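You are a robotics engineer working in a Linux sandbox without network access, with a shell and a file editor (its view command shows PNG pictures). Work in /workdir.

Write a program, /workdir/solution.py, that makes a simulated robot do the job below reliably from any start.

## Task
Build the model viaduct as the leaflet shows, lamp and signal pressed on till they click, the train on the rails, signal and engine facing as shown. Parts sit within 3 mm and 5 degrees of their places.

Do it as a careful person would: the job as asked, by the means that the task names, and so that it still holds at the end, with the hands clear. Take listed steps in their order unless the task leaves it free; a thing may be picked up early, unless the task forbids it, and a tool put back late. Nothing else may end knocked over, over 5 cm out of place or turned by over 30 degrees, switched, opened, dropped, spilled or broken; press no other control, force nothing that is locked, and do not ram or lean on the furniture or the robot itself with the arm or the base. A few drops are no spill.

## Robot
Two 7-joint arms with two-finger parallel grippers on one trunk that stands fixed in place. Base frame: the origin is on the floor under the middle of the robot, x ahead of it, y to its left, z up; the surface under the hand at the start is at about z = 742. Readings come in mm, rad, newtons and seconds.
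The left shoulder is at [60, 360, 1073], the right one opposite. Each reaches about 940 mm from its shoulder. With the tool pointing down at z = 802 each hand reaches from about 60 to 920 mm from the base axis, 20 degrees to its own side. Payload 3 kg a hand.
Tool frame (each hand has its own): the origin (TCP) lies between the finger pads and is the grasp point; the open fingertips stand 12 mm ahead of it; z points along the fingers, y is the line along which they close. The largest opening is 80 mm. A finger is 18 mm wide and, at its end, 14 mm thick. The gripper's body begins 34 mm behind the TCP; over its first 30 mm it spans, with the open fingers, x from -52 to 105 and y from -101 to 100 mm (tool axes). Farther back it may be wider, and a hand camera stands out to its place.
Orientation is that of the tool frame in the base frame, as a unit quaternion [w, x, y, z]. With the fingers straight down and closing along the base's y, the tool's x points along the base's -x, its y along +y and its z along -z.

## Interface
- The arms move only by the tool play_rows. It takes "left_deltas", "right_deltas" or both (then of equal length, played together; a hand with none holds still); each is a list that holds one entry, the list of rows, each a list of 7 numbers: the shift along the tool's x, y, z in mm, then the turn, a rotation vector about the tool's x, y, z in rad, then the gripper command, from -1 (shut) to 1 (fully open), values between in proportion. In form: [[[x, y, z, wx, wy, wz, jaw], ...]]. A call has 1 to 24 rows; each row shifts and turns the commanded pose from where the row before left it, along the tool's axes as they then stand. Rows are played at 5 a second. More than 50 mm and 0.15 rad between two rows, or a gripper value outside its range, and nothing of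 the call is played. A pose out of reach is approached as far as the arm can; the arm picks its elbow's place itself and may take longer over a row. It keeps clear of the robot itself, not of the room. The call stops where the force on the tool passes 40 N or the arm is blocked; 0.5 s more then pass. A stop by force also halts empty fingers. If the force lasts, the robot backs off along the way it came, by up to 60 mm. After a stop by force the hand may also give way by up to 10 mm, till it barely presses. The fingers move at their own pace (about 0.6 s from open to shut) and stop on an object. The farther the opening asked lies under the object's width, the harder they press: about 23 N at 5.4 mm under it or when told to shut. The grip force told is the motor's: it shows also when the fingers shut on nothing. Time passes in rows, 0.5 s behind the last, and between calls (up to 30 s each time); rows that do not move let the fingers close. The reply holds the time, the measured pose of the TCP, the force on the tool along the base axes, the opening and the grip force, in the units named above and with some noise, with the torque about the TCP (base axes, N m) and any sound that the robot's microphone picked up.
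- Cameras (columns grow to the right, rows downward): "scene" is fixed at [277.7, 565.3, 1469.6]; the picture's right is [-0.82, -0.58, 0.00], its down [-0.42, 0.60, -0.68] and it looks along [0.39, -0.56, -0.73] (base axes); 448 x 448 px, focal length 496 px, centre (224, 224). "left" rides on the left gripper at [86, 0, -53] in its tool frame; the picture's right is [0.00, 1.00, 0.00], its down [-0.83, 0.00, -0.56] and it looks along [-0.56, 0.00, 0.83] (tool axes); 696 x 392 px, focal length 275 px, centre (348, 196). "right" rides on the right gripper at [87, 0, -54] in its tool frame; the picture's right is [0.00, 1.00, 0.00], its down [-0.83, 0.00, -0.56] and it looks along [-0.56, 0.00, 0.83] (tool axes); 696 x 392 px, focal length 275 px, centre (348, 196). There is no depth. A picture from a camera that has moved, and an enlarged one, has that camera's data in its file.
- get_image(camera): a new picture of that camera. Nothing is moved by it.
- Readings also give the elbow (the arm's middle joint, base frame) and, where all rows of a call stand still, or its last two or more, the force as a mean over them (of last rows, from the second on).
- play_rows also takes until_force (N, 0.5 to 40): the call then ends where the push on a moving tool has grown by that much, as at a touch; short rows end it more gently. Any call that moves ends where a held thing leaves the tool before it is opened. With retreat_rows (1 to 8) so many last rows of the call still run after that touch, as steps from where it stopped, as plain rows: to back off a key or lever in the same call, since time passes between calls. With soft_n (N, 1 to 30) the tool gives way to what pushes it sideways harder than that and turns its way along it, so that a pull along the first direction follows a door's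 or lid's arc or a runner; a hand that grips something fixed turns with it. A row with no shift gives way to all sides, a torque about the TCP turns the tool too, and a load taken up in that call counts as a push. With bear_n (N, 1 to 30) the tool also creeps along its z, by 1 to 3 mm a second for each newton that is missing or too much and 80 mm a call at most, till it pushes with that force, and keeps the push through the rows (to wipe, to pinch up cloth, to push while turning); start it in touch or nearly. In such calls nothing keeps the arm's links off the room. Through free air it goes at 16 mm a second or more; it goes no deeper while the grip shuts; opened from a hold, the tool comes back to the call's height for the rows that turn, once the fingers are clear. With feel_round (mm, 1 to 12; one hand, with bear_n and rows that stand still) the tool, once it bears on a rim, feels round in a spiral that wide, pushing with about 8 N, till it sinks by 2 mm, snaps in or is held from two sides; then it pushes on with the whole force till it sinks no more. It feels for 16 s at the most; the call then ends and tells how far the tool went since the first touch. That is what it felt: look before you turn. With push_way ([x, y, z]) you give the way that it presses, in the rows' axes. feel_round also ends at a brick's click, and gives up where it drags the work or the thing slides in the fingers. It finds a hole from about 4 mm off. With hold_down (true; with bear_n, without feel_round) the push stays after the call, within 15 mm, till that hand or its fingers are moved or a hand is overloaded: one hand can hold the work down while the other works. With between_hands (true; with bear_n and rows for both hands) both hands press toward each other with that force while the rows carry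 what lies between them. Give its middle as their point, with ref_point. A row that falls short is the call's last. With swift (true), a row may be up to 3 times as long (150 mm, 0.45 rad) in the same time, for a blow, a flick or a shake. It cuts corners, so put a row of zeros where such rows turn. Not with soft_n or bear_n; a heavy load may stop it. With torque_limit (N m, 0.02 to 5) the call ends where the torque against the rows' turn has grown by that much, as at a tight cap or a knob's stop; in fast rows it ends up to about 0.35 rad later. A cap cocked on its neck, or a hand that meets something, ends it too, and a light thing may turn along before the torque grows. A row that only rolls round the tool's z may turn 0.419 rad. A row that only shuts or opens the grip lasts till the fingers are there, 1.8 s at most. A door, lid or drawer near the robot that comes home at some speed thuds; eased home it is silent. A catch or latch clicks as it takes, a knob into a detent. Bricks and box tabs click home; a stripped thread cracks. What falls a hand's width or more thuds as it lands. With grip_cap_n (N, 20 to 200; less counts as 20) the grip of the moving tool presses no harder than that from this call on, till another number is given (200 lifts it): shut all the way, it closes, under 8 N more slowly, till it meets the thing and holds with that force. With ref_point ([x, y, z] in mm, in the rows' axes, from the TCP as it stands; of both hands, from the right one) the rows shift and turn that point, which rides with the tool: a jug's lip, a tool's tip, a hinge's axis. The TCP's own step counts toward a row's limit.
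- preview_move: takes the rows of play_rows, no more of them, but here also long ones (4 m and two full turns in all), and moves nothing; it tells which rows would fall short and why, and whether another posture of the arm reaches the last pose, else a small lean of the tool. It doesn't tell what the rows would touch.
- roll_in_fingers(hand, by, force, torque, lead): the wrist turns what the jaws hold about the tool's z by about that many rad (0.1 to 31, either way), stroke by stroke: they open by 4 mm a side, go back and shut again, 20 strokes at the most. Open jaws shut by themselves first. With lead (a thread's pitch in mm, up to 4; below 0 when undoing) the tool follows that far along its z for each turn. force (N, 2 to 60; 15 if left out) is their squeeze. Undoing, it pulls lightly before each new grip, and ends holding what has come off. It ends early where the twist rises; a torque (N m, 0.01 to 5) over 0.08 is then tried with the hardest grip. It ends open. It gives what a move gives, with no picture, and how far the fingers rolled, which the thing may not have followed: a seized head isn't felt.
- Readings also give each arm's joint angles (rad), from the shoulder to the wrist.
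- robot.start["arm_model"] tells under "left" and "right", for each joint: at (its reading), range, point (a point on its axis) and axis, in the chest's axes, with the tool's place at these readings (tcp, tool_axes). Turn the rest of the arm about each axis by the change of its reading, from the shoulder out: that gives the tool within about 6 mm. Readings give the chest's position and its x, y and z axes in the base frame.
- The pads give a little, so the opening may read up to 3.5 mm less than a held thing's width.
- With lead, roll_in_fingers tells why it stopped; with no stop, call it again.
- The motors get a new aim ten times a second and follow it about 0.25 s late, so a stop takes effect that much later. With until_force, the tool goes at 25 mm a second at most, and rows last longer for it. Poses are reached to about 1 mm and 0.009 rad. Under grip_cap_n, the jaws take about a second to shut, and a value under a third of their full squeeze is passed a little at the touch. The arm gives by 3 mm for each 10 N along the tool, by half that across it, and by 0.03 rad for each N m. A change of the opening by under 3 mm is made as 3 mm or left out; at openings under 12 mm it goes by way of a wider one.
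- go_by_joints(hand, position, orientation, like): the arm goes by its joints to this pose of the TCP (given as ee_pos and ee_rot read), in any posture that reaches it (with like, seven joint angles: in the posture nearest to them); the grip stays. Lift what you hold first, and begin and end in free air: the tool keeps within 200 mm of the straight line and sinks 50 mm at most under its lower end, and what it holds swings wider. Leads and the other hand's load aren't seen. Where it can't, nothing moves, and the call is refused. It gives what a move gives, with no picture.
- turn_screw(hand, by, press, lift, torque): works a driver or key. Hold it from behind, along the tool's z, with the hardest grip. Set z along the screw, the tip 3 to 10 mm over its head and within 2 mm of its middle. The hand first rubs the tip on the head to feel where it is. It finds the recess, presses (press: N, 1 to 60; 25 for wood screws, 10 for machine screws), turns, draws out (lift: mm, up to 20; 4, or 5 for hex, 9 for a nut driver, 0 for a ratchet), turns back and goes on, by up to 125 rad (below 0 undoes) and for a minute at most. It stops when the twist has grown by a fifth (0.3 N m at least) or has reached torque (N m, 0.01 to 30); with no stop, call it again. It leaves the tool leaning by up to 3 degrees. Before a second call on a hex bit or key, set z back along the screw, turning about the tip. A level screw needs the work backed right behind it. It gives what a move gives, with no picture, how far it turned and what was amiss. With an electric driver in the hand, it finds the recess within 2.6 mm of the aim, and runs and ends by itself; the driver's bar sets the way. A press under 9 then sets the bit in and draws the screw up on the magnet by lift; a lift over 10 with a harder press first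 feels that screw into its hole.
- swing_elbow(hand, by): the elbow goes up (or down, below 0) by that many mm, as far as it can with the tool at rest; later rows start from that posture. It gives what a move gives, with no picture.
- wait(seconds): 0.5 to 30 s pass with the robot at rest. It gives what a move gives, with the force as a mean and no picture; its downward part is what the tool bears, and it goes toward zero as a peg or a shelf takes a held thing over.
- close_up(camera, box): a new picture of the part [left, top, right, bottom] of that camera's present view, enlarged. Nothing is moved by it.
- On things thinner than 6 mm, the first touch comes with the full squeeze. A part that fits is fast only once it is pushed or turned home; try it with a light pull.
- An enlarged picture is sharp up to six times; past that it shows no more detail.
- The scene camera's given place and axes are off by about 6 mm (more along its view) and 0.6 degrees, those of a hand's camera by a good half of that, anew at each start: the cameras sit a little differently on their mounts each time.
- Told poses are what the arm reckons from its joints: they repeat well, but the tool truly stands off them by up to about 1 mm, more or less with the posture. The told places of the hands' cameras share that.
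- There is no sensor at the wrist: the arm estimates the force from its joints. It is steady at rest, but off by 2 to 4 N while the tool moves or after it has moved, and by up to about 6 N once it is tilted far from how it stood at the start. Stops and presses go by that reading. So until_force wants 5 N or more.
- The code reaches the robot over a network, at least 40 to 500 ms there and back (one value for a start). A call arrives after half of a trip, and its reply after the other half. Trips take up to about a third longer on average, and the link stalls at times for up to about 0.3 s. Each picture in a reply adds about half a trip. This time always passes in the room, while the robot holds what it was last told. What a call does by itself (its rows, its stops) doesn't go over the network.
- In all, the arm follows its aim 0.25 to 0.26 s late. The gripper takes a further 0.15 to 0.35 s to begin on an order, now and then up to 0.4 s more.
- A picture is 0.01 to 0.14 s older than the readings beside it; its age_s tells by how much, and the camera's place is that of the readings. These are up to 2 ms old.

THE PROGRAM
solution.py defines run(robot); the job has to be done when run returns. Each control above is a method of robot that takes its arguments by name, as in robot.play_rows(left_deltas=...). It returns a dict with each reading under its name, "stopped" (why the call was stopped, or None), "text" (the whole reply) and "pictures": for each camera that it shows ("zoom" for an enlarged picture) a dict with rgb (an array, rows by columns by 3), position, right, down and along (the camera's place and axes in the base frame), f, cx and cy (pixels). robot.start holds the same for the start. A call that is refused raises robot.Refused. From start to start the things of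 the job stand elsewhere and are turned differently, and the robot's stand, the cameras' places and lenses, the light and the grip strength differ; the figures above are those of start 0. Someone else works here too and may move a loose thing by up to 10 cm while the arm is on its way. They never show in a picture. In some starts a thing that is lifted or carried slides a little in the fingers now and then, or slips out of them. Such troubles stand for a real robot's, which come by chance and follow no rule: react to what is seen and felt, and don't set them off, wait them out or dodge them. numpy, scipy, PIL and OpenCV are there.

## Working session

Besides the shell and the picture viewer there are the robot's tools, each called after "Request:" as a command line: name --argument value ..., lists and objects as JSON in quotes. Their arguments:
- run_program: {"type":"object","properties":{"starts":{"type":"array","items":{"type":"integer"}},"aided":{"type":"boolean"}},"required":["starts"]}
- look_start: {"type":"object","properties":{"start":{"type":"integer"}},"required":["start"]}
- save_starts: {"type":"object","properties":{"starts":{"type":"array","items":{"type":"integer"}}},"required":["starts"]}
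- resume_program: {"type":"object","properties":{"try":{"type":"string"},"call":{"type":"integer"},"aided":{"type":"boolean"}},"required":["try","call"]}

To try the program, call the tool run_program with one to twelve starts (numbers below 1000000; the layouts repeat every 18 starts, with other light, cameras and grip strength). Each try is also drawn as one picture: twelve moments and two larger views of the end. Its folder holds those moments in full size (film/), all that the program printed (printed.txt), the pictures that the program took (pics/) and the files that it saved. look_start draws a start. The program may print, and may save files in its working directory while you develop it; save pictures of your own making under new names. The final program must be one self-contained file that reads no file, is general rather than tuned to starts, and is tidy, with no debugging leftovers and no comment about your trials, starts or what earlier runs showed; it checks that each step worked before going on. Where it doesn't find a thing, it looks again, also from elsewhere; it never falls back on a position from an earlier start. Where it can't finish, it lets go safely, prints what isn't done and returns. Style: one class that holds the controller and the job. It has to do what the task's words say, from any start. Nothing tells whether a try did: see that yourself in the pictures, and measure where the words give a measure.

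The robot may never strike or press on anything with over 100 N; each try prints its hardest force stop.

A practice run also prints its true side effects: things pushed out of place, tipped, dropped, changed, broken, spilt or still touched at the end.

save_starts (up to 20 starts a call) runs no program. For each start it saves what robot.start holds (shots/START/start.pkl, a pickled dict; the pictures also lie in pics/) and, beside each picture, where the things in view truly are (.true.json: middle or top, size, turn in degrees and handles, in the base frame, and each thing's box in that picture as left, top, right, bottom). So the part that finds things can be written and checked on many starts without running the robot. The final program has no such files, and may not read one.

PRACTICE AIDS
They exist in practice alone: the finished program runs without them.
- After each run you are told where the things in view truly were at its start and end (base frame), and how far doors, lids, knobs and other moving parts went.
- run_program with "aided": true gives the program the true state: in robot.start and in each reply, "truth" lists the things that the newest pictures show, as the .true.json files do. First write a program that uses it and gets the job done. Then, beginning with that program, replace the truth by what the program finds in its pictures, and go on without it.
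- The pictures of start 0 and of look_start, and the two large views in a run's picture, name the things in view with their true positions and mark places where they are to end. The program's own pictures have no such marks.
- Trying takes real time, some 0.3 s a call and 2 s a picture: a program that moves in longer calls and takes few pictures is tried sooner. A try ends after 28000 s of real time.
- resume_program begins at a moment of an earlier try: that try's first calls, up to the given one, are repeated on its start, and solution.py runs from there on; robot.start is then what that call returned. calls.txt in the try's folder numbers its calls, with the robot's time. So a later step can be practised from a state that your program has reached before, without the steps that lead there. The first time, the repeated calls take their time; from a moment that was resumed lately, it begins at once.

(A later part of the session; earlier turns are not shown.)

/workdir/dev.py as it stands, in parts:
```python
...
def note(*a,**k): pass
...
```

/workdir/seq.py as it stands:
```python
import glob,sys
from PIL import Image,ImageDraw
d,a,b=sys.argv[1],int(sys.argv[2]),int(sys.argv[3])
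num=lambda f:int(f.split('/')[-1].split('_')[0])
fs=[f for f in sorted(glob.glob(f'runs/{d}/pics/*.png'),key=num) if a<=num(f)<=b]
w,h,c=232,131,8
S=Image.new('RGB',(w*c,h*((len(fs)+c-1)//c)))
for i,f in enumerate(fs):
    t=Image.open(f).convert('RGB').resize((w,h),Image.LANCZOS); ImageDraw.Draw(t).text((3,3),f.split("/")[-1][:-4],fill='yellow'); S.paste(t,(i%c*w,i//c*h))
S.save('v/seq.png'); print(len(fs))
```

```bash
cd /workdir; cat runs/060_start127/printed.txt; grep -E "MISHAP|closely|PLAN|landed" runs/060_start127/log.txt | cut -c1-170; rm -rf src_060; cp -r src src_060; python build.py final && python lint.py | tail -4; grep -c "note(\|#D" solution.py; diff final_057.py solution.py
```

```text
[854s c582] closely wagon [454.  -60.3 754.9] 4 [0.0, 0.39] <441.7,-63.6,750.7 yaw-73.3 tilt79.6>
[920s c582] PLAN wagon right cost 29.88 w 44.40 lean 10 0 from <441.7,-63.6,750.7 yaw-73.3 tilt79.6> to <367.8,180.0,752.0 yaw-90.0 tilt90.0>
[1040s c609] PLAN wagon left cost 20.19 w 44.60 lean 35 55 from <369.0,180.3,752.0 yaw-90.2 tilt90.3> to <431.0,0.0,740.0 yaw0.0 tilt0.0>
[1093s c636] PLAN wagon left cost 0.08 w 23.90 lean 0 0 from <431.7,0.0,740.0 yaw0.4 tilt0.2> to slot
[1124s c653] landed -0.08
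[1129s c657] PLAN engine right cost 0.33 w 24.20 lean 1 0 from <711.6,-389.3,742.6 yaw-140.1 tilt0.9> to slot
[1171s c675] landed -1.22
2708 lines
unused local view in clinging
unused local grasp in put_away
unused globals {'run'}
unused methods {'__init__', 'run'} unknown attrs set()
0
371,373c371,373
<     return [block(43.8, 23.9, (9.2, 12.6), 'black'),
<             block(44.2, 23.9, (12.6, 26.4), 'yellow', 'load'), *wheels((-11, 11)),
<             *(block(1, 22.2, (6.3, 12.5), 'scarlet', at=(x, 0)) for x in (-21.8, 21.8))]
---
>     return [block(43.8, 23.9, (10.3, 14), 'black'), block(22, 12.6, (4, 10.3), 'black'), *wheels((-11, 11)),
>             block(44.2, 23.9, (14, 26.4), 'yellow', 'load'),
>             *(block(1, 22.2, (7.3, 13.9), 'scarlet', at=(x, 0)) for x in (-21.8, 21.8))]
899c899,902
<             suits.setdefault(paint, []).extend(likeness(colours, paint, shade, shadow))
---
>             suit = likeness(colours, paint, shade, shadow)
>             if paint == 'load' and frame[2, 2] > 0.7:  # the wagon's yellow has to show between the lumps of coal
>                 suit *= min(1.0, 6 * likeness(colours, 'yellow', shade, shadow).mean()) ** 2
>             suits.setdefault(paint, []).extend(suit)
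1048,1050c1051,1053
<         resting = max(frame[2, :3] @ (rest @ twin)[2, :3] for rest in kind.rests for twin in kind.symmetry) > 0.99
<         if not resting or height_over_table(kind, frame) > 4:
<             sureness -= 0.05 if gap_between(kind, frame, np.vstack(skins), 6) < 5 else 0.2
---
>         flatness = max(frame[2, :3] @ (rest @ twin)[2, :3] for rest in kind.rests for twin in kind.symmetry)
>         propped = 1.0 if height_over_table(kind, frame) > 4 else min(1.0, (1 - flatness) * kind.radius / 4)
>         sureness -= propped * (0.05 if gap_between(kind, frame, np.vstack(skins), 6) < 5 else 0.2)
2686a2690
>                 print(f'Trying again: {mishap}.')
```

Request:
run_program --starts '[134,135,136,137,138,139]'

```text
start 134: the program ran to its end; ended at 1367 s after 639 calls; force stops 0; side effects: none; picture: runs/061_start134/film.png
truly, at the start (base frame, mm): scenic river base middle [687.0, -72.0, 750.0], turned -88.0 degrees; tall brick abutment middle [826.0, 270.0, 789.0], turned -125.0 degrees; brick pier middle [784.0, 175.0, 771.0], turned -43.0 degrees; long brick parapet middle [692.0, -307.0, 751.0], turned -112.0 degrees; tall brick abutment middle [697.0, 125.0, 789.0], turned 70.0 degrees; brick pier middle [746.0, 247.0, 771.0], turned 59.0 degrees; long brick parapet middle [853.0, -358.0, 751.0], turned -178.0 degrees; brick arch middle [574.0, 259.0, 762.0], turned -84.0 degrees; brick arch middle [516.0, 165.0, 761.0], turned 147.0 degrees; brick arch middle [655.0, 220.0, 762.0], turned -44.0 degrees; viaduct deck middle [572.0, -105.0, 753.0], turned 88.0 degrees; railway track middle [525.0, -355.0, 748.0], turned -113.0 degrees; model steam engine middle [802.0, -70.0, 762.0], turned 8.0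 degrees; model coal wagon middle [770.0, -273.0, 756.0], turned 35.0 degrees; model lineside hut middle [635.0, 124.0, 757.0], turned 29.0 degrees; model lamp post middle [777.0, -406.0, 748.0], turned -75.0 degrees
truly, at the end (base frame, mm): scenic river base middle [687.0, -72.0, 750.0], turned -88.0 degrees; tall brick abutment middle [685.0, 34.0, 799.0], turned 92.0 degrees; brick pier middle [689.0, -107.0, 781.0], turned -88.0 degrees; long brick parapet middle [710.0, -72.0, 860.0], turned -88.0 degrees; tall brick abutment middle [691.0, -178.0, 799.0], turned -88.0 degrees; brick pier middle [687.0, -37.0, 781.0], turned -88.0 degrees; long brick parapet middle [667.0, -73.0, 860.0], turned -88.0 degrees; brick arch middle [690.0, -142.0, 826.0], turned -88.0 degrees; brick arch middle [686.0, -2.0, 826.0], turned -88.0 degrees; brick arch middle [688.0, -72.0, 826.0], turned -89.0 degrees; viaduct deck middle [689.0, -72.0, 852.0], turned -88.0 degrees; railway track middle [689.0, -72.0, 858.0], turned -88.0 degrees; model steam engine middle [690.0, -108.0, 881.0], turned -88.0 degrees; model coal wagon middle [688.0, -36.0, 875.0], turned 92.0 degrees; model lineside hut middle [642.0, -3.0, 767.0], turned -88.0 degrees; model lamp post middle [707.0, 31.0, 881.0], turned 92.0 degrees
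Trying again: the signal slipped out of the fingers.
Trying again: the arch slipped out of the fingers.
Trying again: the lamp slipped out of the fingers.

start 135: the program ran to its end; ended at 1484 s after 564 calls; force stops 0; side effects: none; picture: runs/061_start135/film.png
truly, at the start (base frame, mm): scenic river base middle [743.0, -65.0, 750.0], turned -90.0 degrees; tall brick abutment middle [885.0, 247.0, 789.0], turned 54.0 degrees; brick pier middle [768.0, 134.0, 771.0], turned -102.0 degrees; long brick parapet middle [674.0, -361.0, 751.0], turned 93.0 degrees; tall brick abutment middle [742.0, 210.0, 789.0], turned -154.0 degrees; brick pier middle [819.0, 213.0, 771.0], turned 159.0 degrees; long brick parapet middle [786.0, -406.0, 751.0], turned -173.0 degrees; brick arch middle [571.0, 251.0, 761.0], turned -9.0 degrees; brick arch middle [651.0, 156.0, 762.0], turned -31.0 degrees; brick arch middle [714.0, 294.0, 762.0], turned -169.0 degrees; viaduct deck middle [632.0, -43.0, 753.0], turned -93.0 degrees; railway track middle [618.0, -307.0, 748.0], turned -83.0 degrees; model steam engine middle [850.0, -169.0, 762.0], turned 113.0 degrees; model coal wagon middle [809.0, -256.0, 756.0], turned 173.0 degrees; model lineside hut middle [563.0, 105.0, 757.0], turned -111.0 degrees; model lamp post middle [734.0, -248.0, 748.0], turned -62.0 degrees
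truly, at the end (base frame, mm): scenic river base middle [743.0, -65.0, 750.0], turned -90.0 degrees; tall brick abutment middle [744.0, -171.0, 799.0], turned -90.0 degrees; brick pier middle [744.0, -100.0, 781.0], turned -90.0 degrees; long brick parapet middle [723.0, -65.0, 860.0], turned -90.0 degrees; tall brick abutment middle [743.0, 41.0, 799.0], turned 90.0 degrees; brick pier middle [743.0, -30.0, 781.0], turned 90.0 degrees; long brick parapet middle [766.0, -65.0, 860.0], turned -90.0 degrees; brick arch middle [744.0, -135.0, 826.0], turned -90.0 degrees; brick arch middle [744.0, 5.0, 826.0], turned 90.0 degrees; brick arch middle [744.0, -65.0, 826.0], turned 90.0 degrees; viaduct deck middle [744.0, -65.0, 852.0], turned -90.0 degrees; railway track middle [745.0, -65.0, 858.0], turned -90.0 degrees; model steam engine middle [745.0, -100.0, 881.0], turned -90.0 degrees; model coal wagon middle [744.0, -29.0, 875.0], turned 91.0 degrees; model lineside hut middle [699.0, 5.0, 767.0], turned 91.0 degrees; model lamp post middle [766.0, 38.0, 881.0], turned 90.0 degrees
Trying again: the abutment slipped out of the fingers.
Trying again: the parapet slipped out of the fingers.

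start 136: the program ran to its end; ended at 1490 s after 617 calls; force stops 0; side effects: none; picture: runs/061_start136/film.png
truly, at the start (base frame, mm): scenic river base middle [787.0, -58.0, 750.0], turned 83.0 degrees; tall brick abutment middle [913.0, 294.0, 788.0], turned -153.0 degrees; brick pier middle [842.0, 252.0, 771.0], turned 14.0 degrees; long brick parapet middle [673.0, -385.0, 751.0], turned 93.0 degrees; tall brick abutment middle [789.0, 137.0, 789.0], turned 111.0 degrees; brick pier middle [753.0, 207.0, 771.0], turned -23.0 degrees; long brick parapet middle [700.0, -330.0, 751.0], turned -90.0 degrees; brick arch middle [560.0, 204.0, 761.0], turned 179.0 degrees; brick arch middle [705.0, 138.0, 762.0], turned -166.0 degrees; brick arch middle [741.0, 281.0, 762.0], turned 159.0 degrees; viaduct deck middle [632.0, -50.0, 753.0], turned -85.0 degrees; railway track middle [617.0, -327.0, 748.0], turned -87.0 degrees; model steam engine middle [829.0, -344.0, 762.0], turned 115.0 degrees; model coal wagon middle [760.0, -324.0, 756.0], turned 123.0 degrees; model lineside hut middle [659.0, 230.0, 757.0], turned 93.0 degrees; model lamp post middle [796.0, -260.0, 748.0], turned 90.0 degrees
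truly, at the end (base frame, mm): scenic river base middle [787.0, -58.0, 750.0], turned 83.0 degrees; tall brick abutment middle [774.0, -164.0, 799.0], turned -97.0 degrees; brick pier middle [783.0, -93.0, 781.0], turned -97.0 degrees; long brick parapet middle [808.0, -60.0, 860.0], turned 83.0 degrees; tall brick abutment middle [800.0, 47.0, 799.0], turned 83.0 degrees; brick pier middle [791.0, -23.0, 781.0], turned 83.0 degrees; long brick parapet middle [766.0, -56.0, 860.0], turned 83.0 degrees; brick arch middle [779.0, -128.0, 826.0], turned -97.0 degrees; brick arch middle [796.0, 11.0, 826.0], turned -97.0 degrees; brick arch middle [787.0, -58.0, 826.0], turned -97.0 degrees; viaduct deck middle [787.0, -58.0, 852.0], turned 83.0 degrees; railway track middle [787.0, -58.0, 858.0], turned -97.0 degrees; model steam engine middle [792.0, -24.0, 881.0], turned 83.0 degrees; model coal wagon middle [783.0, -94.0, 875.0], turned -97.0 degrees; model lineside hut middle [823.0, -133.0, 767.0], turned 83.0 degrees; model lamp post middle [753.0, -158.0, 881.0], turned -97.0 degrees
Trying again: the pier slipped out of the fingers.
Trying again: the hut is not where it was.
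Trying again: the track slipped out of the fingers.
Trying again: the parapet slipped out of the fingers.
Trying again: the parapet slipped out of the fingers.

start 137: the program ran to its end; ended at 1106 s after 515 calls; force stops 0; side effects: none; picture: runs/061_start137/film.png
truly, at the start (base frame, mm): scenic river base middle [685.0, 95.0, 750.0], turned -95.0 degrees; tall brick abutment middle [664.0, 299.0, 789.0], turned -167.0 degrees; brick pier middle [735.0, 304.0, 771.0], turned -170.0 degrees; long brick parapet middle [605.0, -68.0, 751.0], turned 0.0 degrees; tall brick abutment middle [803.0, 287.0, 789.0], turned -146.0 degrees; brick pier middle [768.0, 388.0, 771.0], turned -71.0 degrees; long brick parapet middle [639.0, -200.0, 751.0], turned -28.0 degrees; brick arch middle [511.0, 430.0, 762.0], turned 71.0 degrees; brick arch middle [572.0, 354.0, 762.0], turned 0.0 degrees; brick arch middle [680.0, 383.0, 762.0], turned -46.0 degrees; viaduct deck middle [563.0, 85.0, 753.0], turned -90.0 degrees; railway track middle [511.0, -192.0, 747.0], turned -101.0 degrees; model steam engine middle [808.0, -295.0, 761.0], turned -113.0 degrees; model coal wagon middle [803.0, -113.0, 756.0], turned -99.0 degrees; model lineside hut middle [796.0, -52.0, 757.0], turned -126.0 degrees; model lamp post middle [575.0, -106.0, 748.0], turned 118.0 degrees
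truly, at the end (base frame, mm): scenic river base middle [686.0, 95.0, 750.0], turned -95.0 degrees; tall brick abutment middle [677.0, -11.0, 799.0], turned -95.0 degrees; brick pier middle [683.0, 60.0, 781.0], turned 85.0 degrees; long brick parapet middle [665.0, 97.0, 860.0], turned -95.0 degrees; tall brick abutment middle [694.0, 200.0, 799.0], turned 85.0 degrees; brick pier middle [689.0, 129.0, 781.0], turned -95.0 degrees; long brick parapet middle [708.0, 93.0, 860.0], turned -95.0 degrees; brick arch middle [686.0, 94.0, 826.0], turned -95.0 degrees; brick arch middle [692.0, 164.0, 826.0], turned -95.0 degrees; brick arch middle [680.0, 25.0, 826.0], turned -95.0 degrees; viaduct deck middle [686.0, 94.0, 852.0], turned -95.0 degrees; railway track middle [686.0, 94.0, 858.0], turned -95.0 degrees; model steam engine middle [683.0, 59.0, 881.0], turned -95.0 degrees; model coal wagon middle [690.0, 131.0, 875.0], turned -94.0 degrees; model lineside hut middle [647.0, 168.0, 767.0], turned -95.0 degrees; model lamp post middle [717.0, 195.0, 881.0], turned 85.0 degrees

start 138: the program ran to its end; ended at 1981 s after 738 calls; force stops 1, the hardest at 40 N; side effects: none; picture: runs/061_start138/film.png
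truly, at the start (base frame, mm): scenic river base middle [735.0, 5.0, 750.0], turned -90.0 degrees; tall brick abutment middle [515.0, 302.0, 755.0], turned 5.0 degrees; brick pier middle [750.0, 322.0, 771.0], turned -126.0 degrees; long brick parapet middle [665.0, -266.0, 751.0], turned -93.0 degrees; tall brick abutment middle [691.0, 185.0, 789.0], turned 136.0 degrees; brick pier middle [788.0, 253.0, 771.0], turned -101.0 degrees; long brick parapet middle [793.0, -234.0, 751.0], turned -4.0 degrees; brick arch middle [819.0, 184.0, 762.0], turned -5.0 degrees; brick arch middle [602.0, 208.0, 762.0], turned 126.0 degrees; brick arch middle [678.0, 273.0, 762.0], turned -96.0 degrees; viaduct deck middle [613.0, -16.0, 753.0], turned -94.0 degrees; railway track middle [608.0, -270.0, 748.0], turned -92.0 degrees; model steam engine middle [848.0, -162.0, 762.0], turned -47.0 degrees; model coal wagon middle [765.0, -371.0, 756.0], turned -103.0 degrees; model lineside hut middle [815.0, 337.0, 757.0], turned 94.0 degrees; model lamp post middle [830.0, -333.0, 748.0], turned 77.0 degrees
truly, at the end (base frame, mm): scenic river base middle [735.0, 5.0, 750.0], turned -90.0 degrees; tall brick abutment middle [736.0, -101.0, 799.0], turned -89.0 degrees; brick pier middle [736.0, -30.0, 781.0], turned 91.0 degrees; long brick parapet middle [714.0, 5.0, 860.0], turned -90.0 degrees; tall brick abutment middle [735.0, 111.0, 799.0], turned 91.0 degrees; brick pier middle [736.0, 40.0, 781.0], turned 91.0 degrees; long brick parapet middle [758.0, 6.0, 860.0], turned -90.0 degrees; brick arch middle [736.0, 5.0, 826.0], turned 91.0 degrees; brick arch middle [735.0, 75.0, 826.0], turned 91.0 degrees; brick arch middle [736.0, -65.0, 826.0], turned 90.0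 degrees; viaduct deck middle [736.0, 6.0, 852.0], turned -90.0 degrees; railway track middle [736.0, 6.0, 858.0], turned -90.0 degrees; model steam engine middle [736.0, -30.0, 881.0], turned -90.0 degrees; model coal wagon middle [736.0, 41.0, 875.0], turned 90.0 degrees; model lineside hut middle [691.0, 75.0, 767.0], turned 91.0 degrees; model lamp post middle [757.0, 109.0, 881.0], turned 90.0 degrees
Trying again: the fingers missed the signal.
Trying again: the abutment is not where it was.
Trying again: the arch slipped out of the fingers.
Trying again: the wagon slipped out of the fingers.
Trying again: the wagon slipped out of the fingers.
Trying again: the wagon slipped out of the fingers.
Trying again: the engine slipped out of the fingers.

start 139: the program ran to its end; ended at 1234 s after 517 calls; force stops 0; side effects: none; picture: runs/061_start139/film.png
truly, at the start (base frame, mm): scenic river base middle [642.0, 31.0, 750.0], turned -93.0 degrees; tall brick abutment middle [777.0, 396.0, 789.0], turned 108.0 degrees; brick pier middle [637.0, 399.0, 771.0], turned 79.0 degrees; long brick parapet middle [558.0, -230.0, 751.0], turned -89.0 degrees; tall brick abutment middle [769.0, 334.0, 789.0], turned 7.0 degrees; brick pier middle [719.0, 241.0, 771.0], turned -4.0 degrees; long brick parapet middle [658.0, -277.0, 751.0], turned -73.0 degrees; brick arch middle [517.0, 348.0, 762.0], turned -99.0 degrees; brick arch middle [593.0, 225.0, 762.0], turned 31.0 degrees; brick arch middle [622.0, 322.0, 762.0], turned -128.0 degrees; viaduct deck middle [520.0, 25.0, 753.0], turned -90.0 degrees; railway track middle [515.0, -216.0, 748.0], turned -90.0 degrees; model steam engine middle [752.0, 63.0, 762.0], turned 4.0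 degrees; model coal wagon middle [804.0, -315.0, 755.0], turned 115.0 degrees; model lineside hut middle [691.0, 296.0, 757.0], turned 103.0 degrees; model lamp post middle [673.0, -149.0, 748.0], turned 133.0 degrees
truly, at the end (base frame, mm): scenic river base middle [642.0, 31.0, 750.0], turned -93.0 degrees; tall brick abutment middle [648.0, 137.0, 799.0], turned 87.0 degrees; brick pier middle [644.0, 67.0, 781.0], turned -93.0 degrees; long brick parapet middle [622.0, 32.0, 860.0], turned -93.0 degrees; tall brick abutment middle [637.0, -75.0, 799.0], turned -93.0 degrees; brick pier middle [641.0, -4.0, 781.0], turned 87.0 degrees; long brick parapet middle [665.0, 30.0, 860.0], turned 87.0 degrees; brick arch middle [639.0, -39.0, 826.0], turned 87.0 degrees; brick arch middle [643.0, 32.0, 826.0], turned 87.0 degrees; brick arch middle [646.0, 101.0, 826.0], turned 87.0 degrees; viaduct deck middle [643.0, 31.0, 852.0], turned -93.0 degrees; railway track middle [643.0, 31.0, 858.0], turned -93.0 degrees; model steam engine middle [642.0, -5.0, 881.0], turned -93.0 degrees; model coal wagon middle [645.0, 67.0, 875.0], turned -93.0 degrees; model lineside hut middle [602.0, 103.0, 767.0], turned -93.0 degrees; model lamp post middle [670.0, 133.0, 881.0], turned 87.0 degrees
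Trying again: the deck is not where it was.
```

```bash
cd /workdir; cmp solution.py runs/061_start134/solution.py && echo same; python seq.py 061_start138 40 230; grep -v "play_rows$\|close_up$\|get_image$\|go_by_joints$\|preview_move$" runs/061_start138/calls.txt | head
```

```text
same
47
```

View /workdir/v/seq.png

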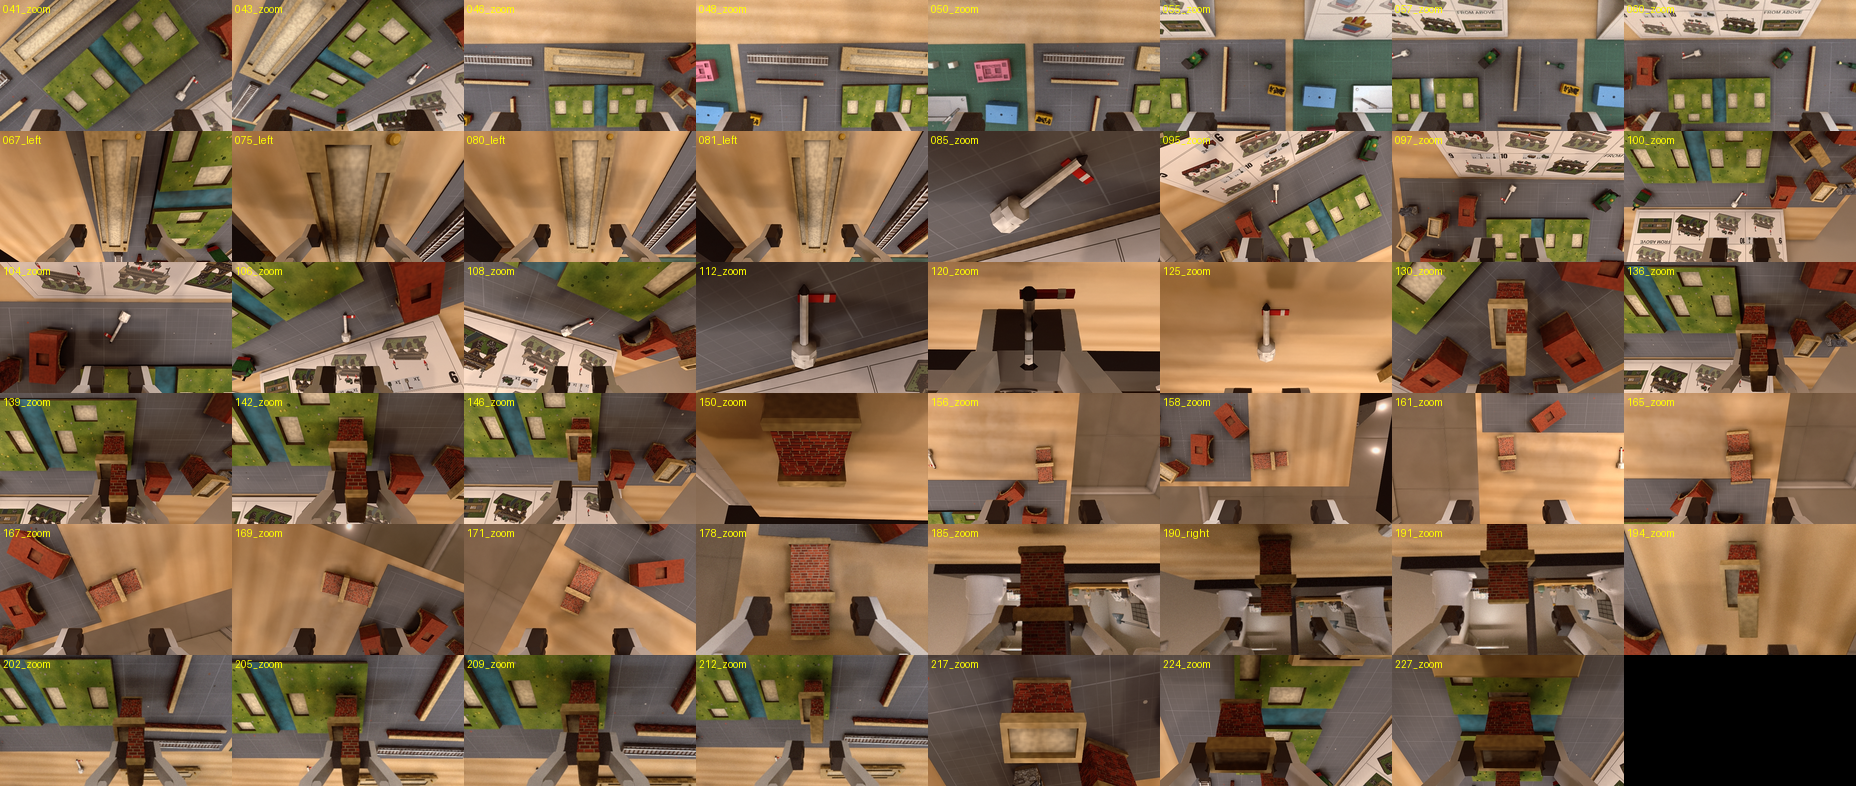

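Request:
run_program --starts '[140,141,142,143,144,145]'

```text
start 140: the program ran to its end; ended at 5344 s after 1475 calls; force stops 0; side effects: via wall0 on the floor; picture: runs/062_start140/film.png
truly, at the start (base frame, mm): scenic river base middle [718.0, -116.0, 750.0], turned -91.0 degrees; tall brick abutment middle [880.0, 234.0, 789.0], turned -121.0 degrees; brick pier middle [608.0, 128.0, 771.0], turned 135.0 degrees; long brick parapet middle [670.0, -356.0, 751.0], turned -87.0 degrees; tall brick abutment middle [758.0, 177.0, 789.0], turned 5.0 degrees; brick pier middle [721.0, 70.0, 771.0], turned 146.0 degrees; long brick parapet middle [700.0, -380.0, 751.0], turned -90.0 degrees; brick arch middle [582.0, 208.0, 762.0], turned 54.0 degrees; brick arch middle [816.0, 106.0, 762.0], turned -83.0 degrees; brick arch middle [689.0, 150.0, 762.0], turned -48.0 degrees; viaduct deck middle [598.0, -111.0, 753.0], turned -87.0 degrees; railway track middle [577.0, -347.0, 748.0], turned 62.0 degrees; model steam engine middle [833.0, -79.0, 762.0], turned 9.0 degrees; model coal wagon middle [769.0, -437.0, 756.0], turned 122.0 degrees; model lineside hut middle [790.0, 238.0, 757.0], turned -46.0 degrees; model lamp post middle [773.0, -371.0, 748.0], turned -132.0 degrees
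truly, at the end (base frame, mm): scenic river base middle [718.0, -116.0, 750.0], turned -91.0 degrees; tall brick abutment middle [717.0, -221.0, 799.0], turned -91.0 degrees; brick pier middle [719.0, -80.0, 781.0], turned -91.0 degrees; tall brick abutment middle [720.0, -9.0, 799.0], turned 89.0 degrees; brick pier middle [718.0, -150.0, 781.0], turned 89.0 degrees; long brick parapet middle [740.0, -116.0, 860.0], turned 89.0 degrees; brick arch middle [719.0, -45.0, 826.0], turned -91.0 degrees; brick arch middle [719.0, -115.0, 826.0], turned -91.0 degrees; brick arch middle [718.0, -185.0, 826.0], turned -91.0 degrees; viaduct deck middle [718.0, -116.0, 852.0], turned -91.0 degrees; railway track middle [718.0, -115.0, 858.0], turned 89.0 degrees; model steam engine middle [833.0, -79.0, 762.0], turned 9.0 degrees; model coal wagon middle [769.0, -437.0, 756.0], turned 122.0 degrees; model lineside hut middle [675.0, -45.0, 767.0], turned 90.0 degrees; model lamp post middle [773.0, -371.0, 748.0], turned -132.0 degrees; model railway signal middle [832.0, -293.0, 748.0], turned -111.0 degrees
Trying again: the arch slipped out of the fingers.
Trying again: the parapet slipped out of the fingers.
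Trying again: the fingers met something on their way to the parapet.
Trying again: the parapet slipped out of the fingers.
Trying again: the fingers missed the parapet.
Trying again: the parapet is not where it was.
Trying again: the parapet is nowhere to be seen.
Trying again: the parapet is nowhere to be seen.
Trying again: there is no way to take the parapet to its place.
Trying again: there is no way to take the parapet to its place.
Trying again: the parapet is not where it was.
Trying again: the parapet is not where it was.
Trying again: the parapet is nowhere to be seen.
Trying again: the parapet is nowhere to be seen.
Trying again: the parapet is nowhere to be seen.
Trying again: the parapet is nowhere to be seen.
Trying again: the parapet is nowhere to be seen.
Gave up: the parapet is not where it was. Not built in: parapet, lamp, signal, wagon, engine.

start 141: the program ran to its end; ended at 1224 s after 570 calls; force stops 0; side effects: none; picture: runs/062_start141/film.png
truly, at the start (base frame, mm): scenic river base middle [693.0, -65.0, 750.0], turned -90.0 degrees; tall brick abutment middle [766.0, 249.0, 789.0], turned -46.0 degrees; brick pier middle [603.0, 250.0, 771.0], turned -146.0 degrees; long brick parapet middle [619.0, -302.0, 751.0], turned -88.0 degrees; tall brick abutment middle [504.0, 273.0, 788.0], turned 13.0 degrees; brick pier middle [636.0, 150.0, 771.0], turned 160.0 degrees; long brick parapet middle [650.0, -330.0, 751.0], turned -90.0 degrees; brick arch middle [708.0, 120.0, 762.0], turned 176.0 degrees; brick arch middle [566.0, 137.0, 762.0], turned -98.0 degrees; brick arch middle [685.0, 233.0, 762.0], turned -99.0 degrees; viaduct deck middle [540.0, -42.0, 753.0], turned -109.0 degrees; railway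 track middle [550.0, -331.0, 748.0], turned -105.0 degrees; model steam engine middle [808.0, -354.0, 762.0], turned 58.0 degrees; model coal wagon middle [732.0, -293.0, 756.0], turned -26.0 degrees; model lineside hut middle [795.0, -3.0, 757.0], turned 177.0 degrees; model lamp post middle [702.0, -354.0, 748.0], turned 83.0 degrees
truly, at the end (base frame, mm): scenic river base middle [693.0, -65.0, 750.0], turned -90.0 degrees; tall brick abutment middle [693.0, 41.0, 799.0], turned 90.0 degrees; brick pier middle [693.0, -100.0, 781.0], turned 90.0 degrees; long brick parapet middle [715.0, -65.0, 860.0], turned 90.0 degrees; tall brick abutment middle [693.0, -171.0, 799.0], turned -90.0 degrees; brick pier middle [693.0, -30.0, 781.0], turned -90.0 degrees; long brick parapet middle [671.0, -65.0, 860.0], turned 90.0 degrees; brick arch middle [694.0, -65.0, 826.0], turned 90.0 degrees; brick arch middle [693.0, 6.0, 826.0], turned -90.0 degrees; brick arch middle [693.0, -135.0, 826.0], turned -90.0 degrees; viaduct deck middle [693.0, -65.0, 852.0], turned -90.0 degrees; railway track middle [693.0, -65.0, 858.0], turned -90.0 degrees; model steam engine middle [692.0, -100.0, 881.0], turned -90.0 degrees; model coal wagon middle [693.0, -30.0, 875.0], turned 90.0 degrees; model lineside hut middle [649.0, 5.0, 767.0], turned 90.0 degrees; model lamp post middle [715.0, 38.0, 881.0], turned 90.0 degrees
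Trying again: the fingers met something on their way to the signal.
Trying again: the signal is not where it was.

start 142: the program ran to its end; ended at 1229 s after 576 calls; force stops 0; side effects: none; picture: runs/062_start142/film.png
truly, at the start (base frame, mm): scenic river base middle [628.0, -70.0, 750.0], turned -92.0 degrees; tall brick abutment middle [746.0, 246.0, 789.0], turned 117.0 degrees; brick pier middle [681.0, 148.0, 771.0], turned 162.0 degrees; long brick parapet middle [558.0, -337.0, 751.0], turned -83.0 degrees; tall brick abutment middle [611.0, 112.0, 789.0], turned 19.0 degrees; brick pier middle [604.0, 277.0, 771.0], turned -77.0 degrees; long brick parapet middle [689.0, -268.0, 751.0], turned -179.0 degrees; brick arch middle [497.0, 291.0, 762.0], turned 21.0 degrees; brick arch middle [479.0, 139.0, 761.0], turned 6.0 degrees; brick arch middle [603.0, 196.0, 762.0], turned -117.0 degrees; viaduct deck middle [513.0, -65.0, 753.0], turned -90.0 degrees; railway track middle [503.0, -325.0, 748.0], turned -91.0 degrees; model steam engine middle [742.0, -114.0, 762.0], turned -58.0 degrees; model coal wagon middle [703.0, -401.0, 756.0], turned 107.0 degrees; model lineside hut middle [745.0, 182.0, 757.0], turned -104.0 degrees; model lamp post middle [747.0, -41.0, 748.0], turned 75.0 degrees
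truly, at the end (base frame, mm): scenic river base middle [628.0, -70.0, 750.0], turned -92.0 degrees; tall brick abutment middle [631.0, 36.0, 799.0], turned 89.0 degrees; brick pier middle [627.0, -105.0, 781.0], turned -92.0 degrees; long brick parapet middle [651.0, -71.0, 860.0], turned -91.0 degrees; tall brick abutment middle [625.0, -176.0, 799.0], turned -92.0 degrees; brick pier middle [629.0, -35.0, 781.0], turned -92.0 degrees; long brick parapet middle [607.0, -70.0, 860.0], turned 89.0 degrees; brick arch middle [631.0, 0.0, 826.0], turned -92.0 degrees; brick arch middle [628.0, -69.0, 826.0], turned -92.0 degrees; brick arch middle [626.0, -140.0, 826.0], turned 88.0 degrees; viaduct deck middle [629.0, -71.0, 852.0], turned -91.0 degrees; railway track middle [629.0, -71.0, 858.0], turned -91.0 degrees; model steam engine middle [628.0, -106.0, 881.0], turned -92.0 degrees; model coal wagon middle [629.0, -34.0, 875.0], turned -91.0 degrees; model lineside hut middle [586.0, 1.0, 767.0], turned -91.0 degrees; model lamp post middle [653.0, 32.0, 881.0], turned 89.0 degrees
Trying again: the fingers missed the lamp.

start 143: the program ran to its end; ended at 1145 s after 502 calls; force stops 0; side effects: none; picture: runs/062_start143/film.png
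truly, at the start (base frame, mm): scenic river base middle [661.0, -132.0, 750.0], turned -94.0 degrees; tall brick abutment middle [741.0, 163.0, 789.0], turned 97.0 degrees; brick pier middle [809.0, 182.0, 771.0], turned -178.0 degrees; long brick parapet middle [557.0, -388.0, 751.0], turned -93.0 degrees; tall brick abutment middle [648.0, 216.0, 789.0], turned -91.0 degrees; brick pier middle [507.0, 169.0, 771.0], turned 24.0 degrees; long brick parapet middle [775.0, -286.0, 751.0], turned 91.0 degrees; brick arch middle [487.0, 70.0, 762.0], turned 158.0 degrees; brick arch middle [657.0, 70.0, 762.0], turned 54.0 degrees; brick arch middle [579.0, 162.0, 762.0], turned -82.0 degrees; viaduct deck middle [472.0, -133.0, 752.0], turned 111.0 degrees; railway track middle [507.0, -376.0, 748.0], turned -91.0 degrees; model steam engine middle [677.0, -334.0, 762.0], turned -14.0 degrees; model coal wagon middle [607.0, -440.0, 756.0], turned -10.0 degrees; model lineside hut middle [581.0, 87.0, 757.0], turned -102.0 degrees; model lamp post middle [760.0, -447.0, 748.0], turned -7.0 degrees
truly, at the end (base frame, mm): scenic river base middle [661.0, -132.0, 750.0], turned -94.0 degrees; tall brick abutment middle [669.0, -27.0, 799.0], turned 86.0 degrees; brick pier middle [659.0, -167.0, 781.0], turned 86.0 degrees; long brick parapet middle [682.0, -134.0, 860.0], turned 86.0 degrees; tall brick abutment middle [653.0, -238.0, 799.0], turned -94.0 degrees; brick pier middle [664.0, -97.0, 781.0], turned -94.0 degrees; long brick parapet middle [639.0, -131.0, 860.0], turned -94.0 degrees; brick arch middle [666.0, -63.0, 826.0], turned -94.0 degrees; brick arch middle [656.0, -202.0, 826.0], turned 86.0 degrees; brick arch middle [661.0, -132.0, 826.0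], turned -94.0 degrees; viaduct deck middle [660.0, -132.0, 852.0], turned -94.0 degrees; railway track middle [660.0, -132.0, 858.0], turned 86.0 degrees; model steam engine middle [658.0, -166.0, 881.0], turned -94.0 degrees; model coal wagon middle [663.0, -95.0, 875.0], turned 85.0 degrees; model lineside hut middle [623.0, -60.0, 767.0], turned 85.0 degrees; model lamp post middle [690.0, -31.0, 881.0], turned 86.0 degrees

start 144: the program ran to its end; ended at 1193 s after 528 calls; force stops 0; side effects: none; picture: runs/062_start144/film.png
truly, at the start (base frame, mm): scenic river base middle [643.0, -15.0, 750.0], turned -90.0 degrees; tall brick abutment middle [797.0, 299.0, 789.0], turned 100.0 degrees; brick pier middle [609.0, 278.0, 771.0], turned -57.0 degrees; long brick parapet middle [586.0, -254.0, 751.0], turned -73.0 degrees; tall brick abutment middle [744.0, 169.0, 789.0], turned 107.0 degrees; brick pier middle [754.0, 53.0, 771.0], turned -85.0 degrees; long brick parapet middle [750.0, -282.0, 751.0], turned -3.0 degrees; brick arch middle [463.0, 289.0, 762.0], turned 89.0 degrees; brick arch middle [462.0, 199.0, 761.0], turned 165.0 degrees; brick arch middle [663.0, 199.0, 762.0], turned 60.0 degrees; viaduct deck middle [528.0, -16.0, 753.0], turned -95.0 degrees; railway track middle [486.0, -277.0, 748.0], turned -108.0 degrees; model steam engine middle [751.0, -131.0, 762.0], turned -152.0 degrees; model coal wagon middle [741.0, -65.0, 756.0], turned -110.0 degrees; model lineside hut middle [585.0, 182.0, 757.0], turned 4.0 degrees; model lamp post middle [708.0, -238.0, 748.0], turned 172.0 degrees
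truly, at the end (base frame, mm): scenic river base middle [643.0, -15.0, 750.0], turned -90.0 degrees; tall brick abutment middle [643.0, 91.0, 799.0], turned 90.0 degrees; brick pier middle [643.0, 20.0, 781.0], turned -90.0 degrees; long brick parapet middle [665.0, -15.0, 860.0], turned -90.0 degrees; tall brick abutment middle [643.0, -121.0, 799.0], turned -90.0 degrees; brick pier middle [643.0, -50.0, 781.0], turned -90.0 degrees; long brick parapet middle [622.0, -15.0, 860.0], turned 90.0 degrees; brick arch middle [644.0, -15.0, 826.0], turned 90.0 degrees; brick arch middle [643.0, 55.0, 826.0], turned 90.0 degrees; brick arch middle [643.0, -85.0, 826.0], turned 90.0 degrees; viaduct deck middle [644.0, -15.0, 852.0], turned -90.0 degrees; railway track middle [644.0, -15.0, 858.0], turned -90.0 degrees; model steam engine middle [644.0, -50.0, 881.0], turned -90.0 degrees; model coal wagon middle [645.0, 21.0, 875.0], turned -90.0 degrees; model lineside hut middle [599.0, 55.0, 767.0], turned 90.0 degrees; model lamp post middle [666.0, 88.0, 881.0], turned 90.0 degrees

start 145: the program ran to its end; ended at 2066 s after 842 calls; force stops 0; side effects: none; picture: runs/062_start145/film.png
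truly, at the start (base frame, mm): scenic river base middle [620.0, -82.0, 750.0], turned -86.0 degrees; tall brick abutment middle [733.0, 180.0, 789.0], turned -156.0 degrees; brick pier middle [729.0, 275.0, 771.0], turned 61.0 degrees; long brick parapet middle [565.0, -341.0, 751.0], turned -89.0 degrees; tall brick abutment middle [659.0, 207.0, 789.0], turned -148.0 degrees; brick pier middle [624.0, 104.0, 771.0], turned 24.0 degrees; long brick parapet middle [629.0, -335.0, 751.0], turned -85.0 degrees; brick arch middle [473.0, 259.0, 761.0], turned -29.0 degrees; brick arch middle [488.0, 166.0, 762.0], turned 42.0 degrees; brick arch middle [587.0, 210.0, 762.0], turned -86.0 degrees; viaduct deck middle [463.0, -63.0, 752.0], turned -68.0 degrees; railway track middle [514.0, -323.0, 748.0], turned -85.0 degrees; model steam engine middle [710.0, -389.0, 762.0], turned -139.0 degrees; model coal wagon middle [688.0, -317.0, 756.0], turned -170.0 degrees; model lineside hut middle [734.0, 35.0, 757.0], turned -25.0 degrees; model lamp post middle [781.0, -419.0, 748.0], turned -71.0 degrees
truly, at the end (base frame, mm): scenic river base middle [620.0, -82.0, 750.0], turned -86.0 degrees; tall brick abutment middle [614.0, 23.0, 799.0], turned 93.0 degrees; brick pier middle [618.0, -48.0, 781.0], turned -87.0 degrees; long brick parapet middle [641.0, -81.0, 860.0], turned -87.0 degrees; tall brick abutment middle [627.0, -189.0, 799.0], turned -86.0 degrees; brick pier middle [623.0, -118.0, 781.0], turned 93.0 degrees; long brick parapet middle [598.0, -84.0, 860.0], turned -87.0 degrees; brick arch middle [620.0, -83.0, 826.0], turned 93.0 degrees; brick arch middle [616.0, -13.0, 826.0], turned -87.0 degrees; brick arch middle [624.0, -153.0, 826.0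], turned -87.0 degrees; viaduct deck middle [620.0, -83.0, 852.0], turned -87.0 degrees; railway track middle [619.0, -83.0, 858.0], turned -87.0 degrees; model steam engine middle [622.0, -119.0, 881.0], turned -87.0 degrees; model coal wagon middle [618.0, -47.0, 875.0], turned 93.0 degrees; model lineside hut middle [572.0, -16.0, 767.0], turned 94.0 degrees; model lamp post middle [635.0, 21.0, 881.0], turned 94.0 degrees
Trying again: the arch slipped out of the fingers.
Trying again: the arch slipped out of the fingers.
Trying again: the signal slipped out of the fingers.
Trying again: the signal slipped out of the fingers.
Trying again: the signal slipped out of the fingers.
Trying again: the signal slipped out of the fingers.
Trying again: the engine slipped out of the fingers.
```

```bash
cd /workdir; python seq.py 062_start140 420 760
```

```text
101
```

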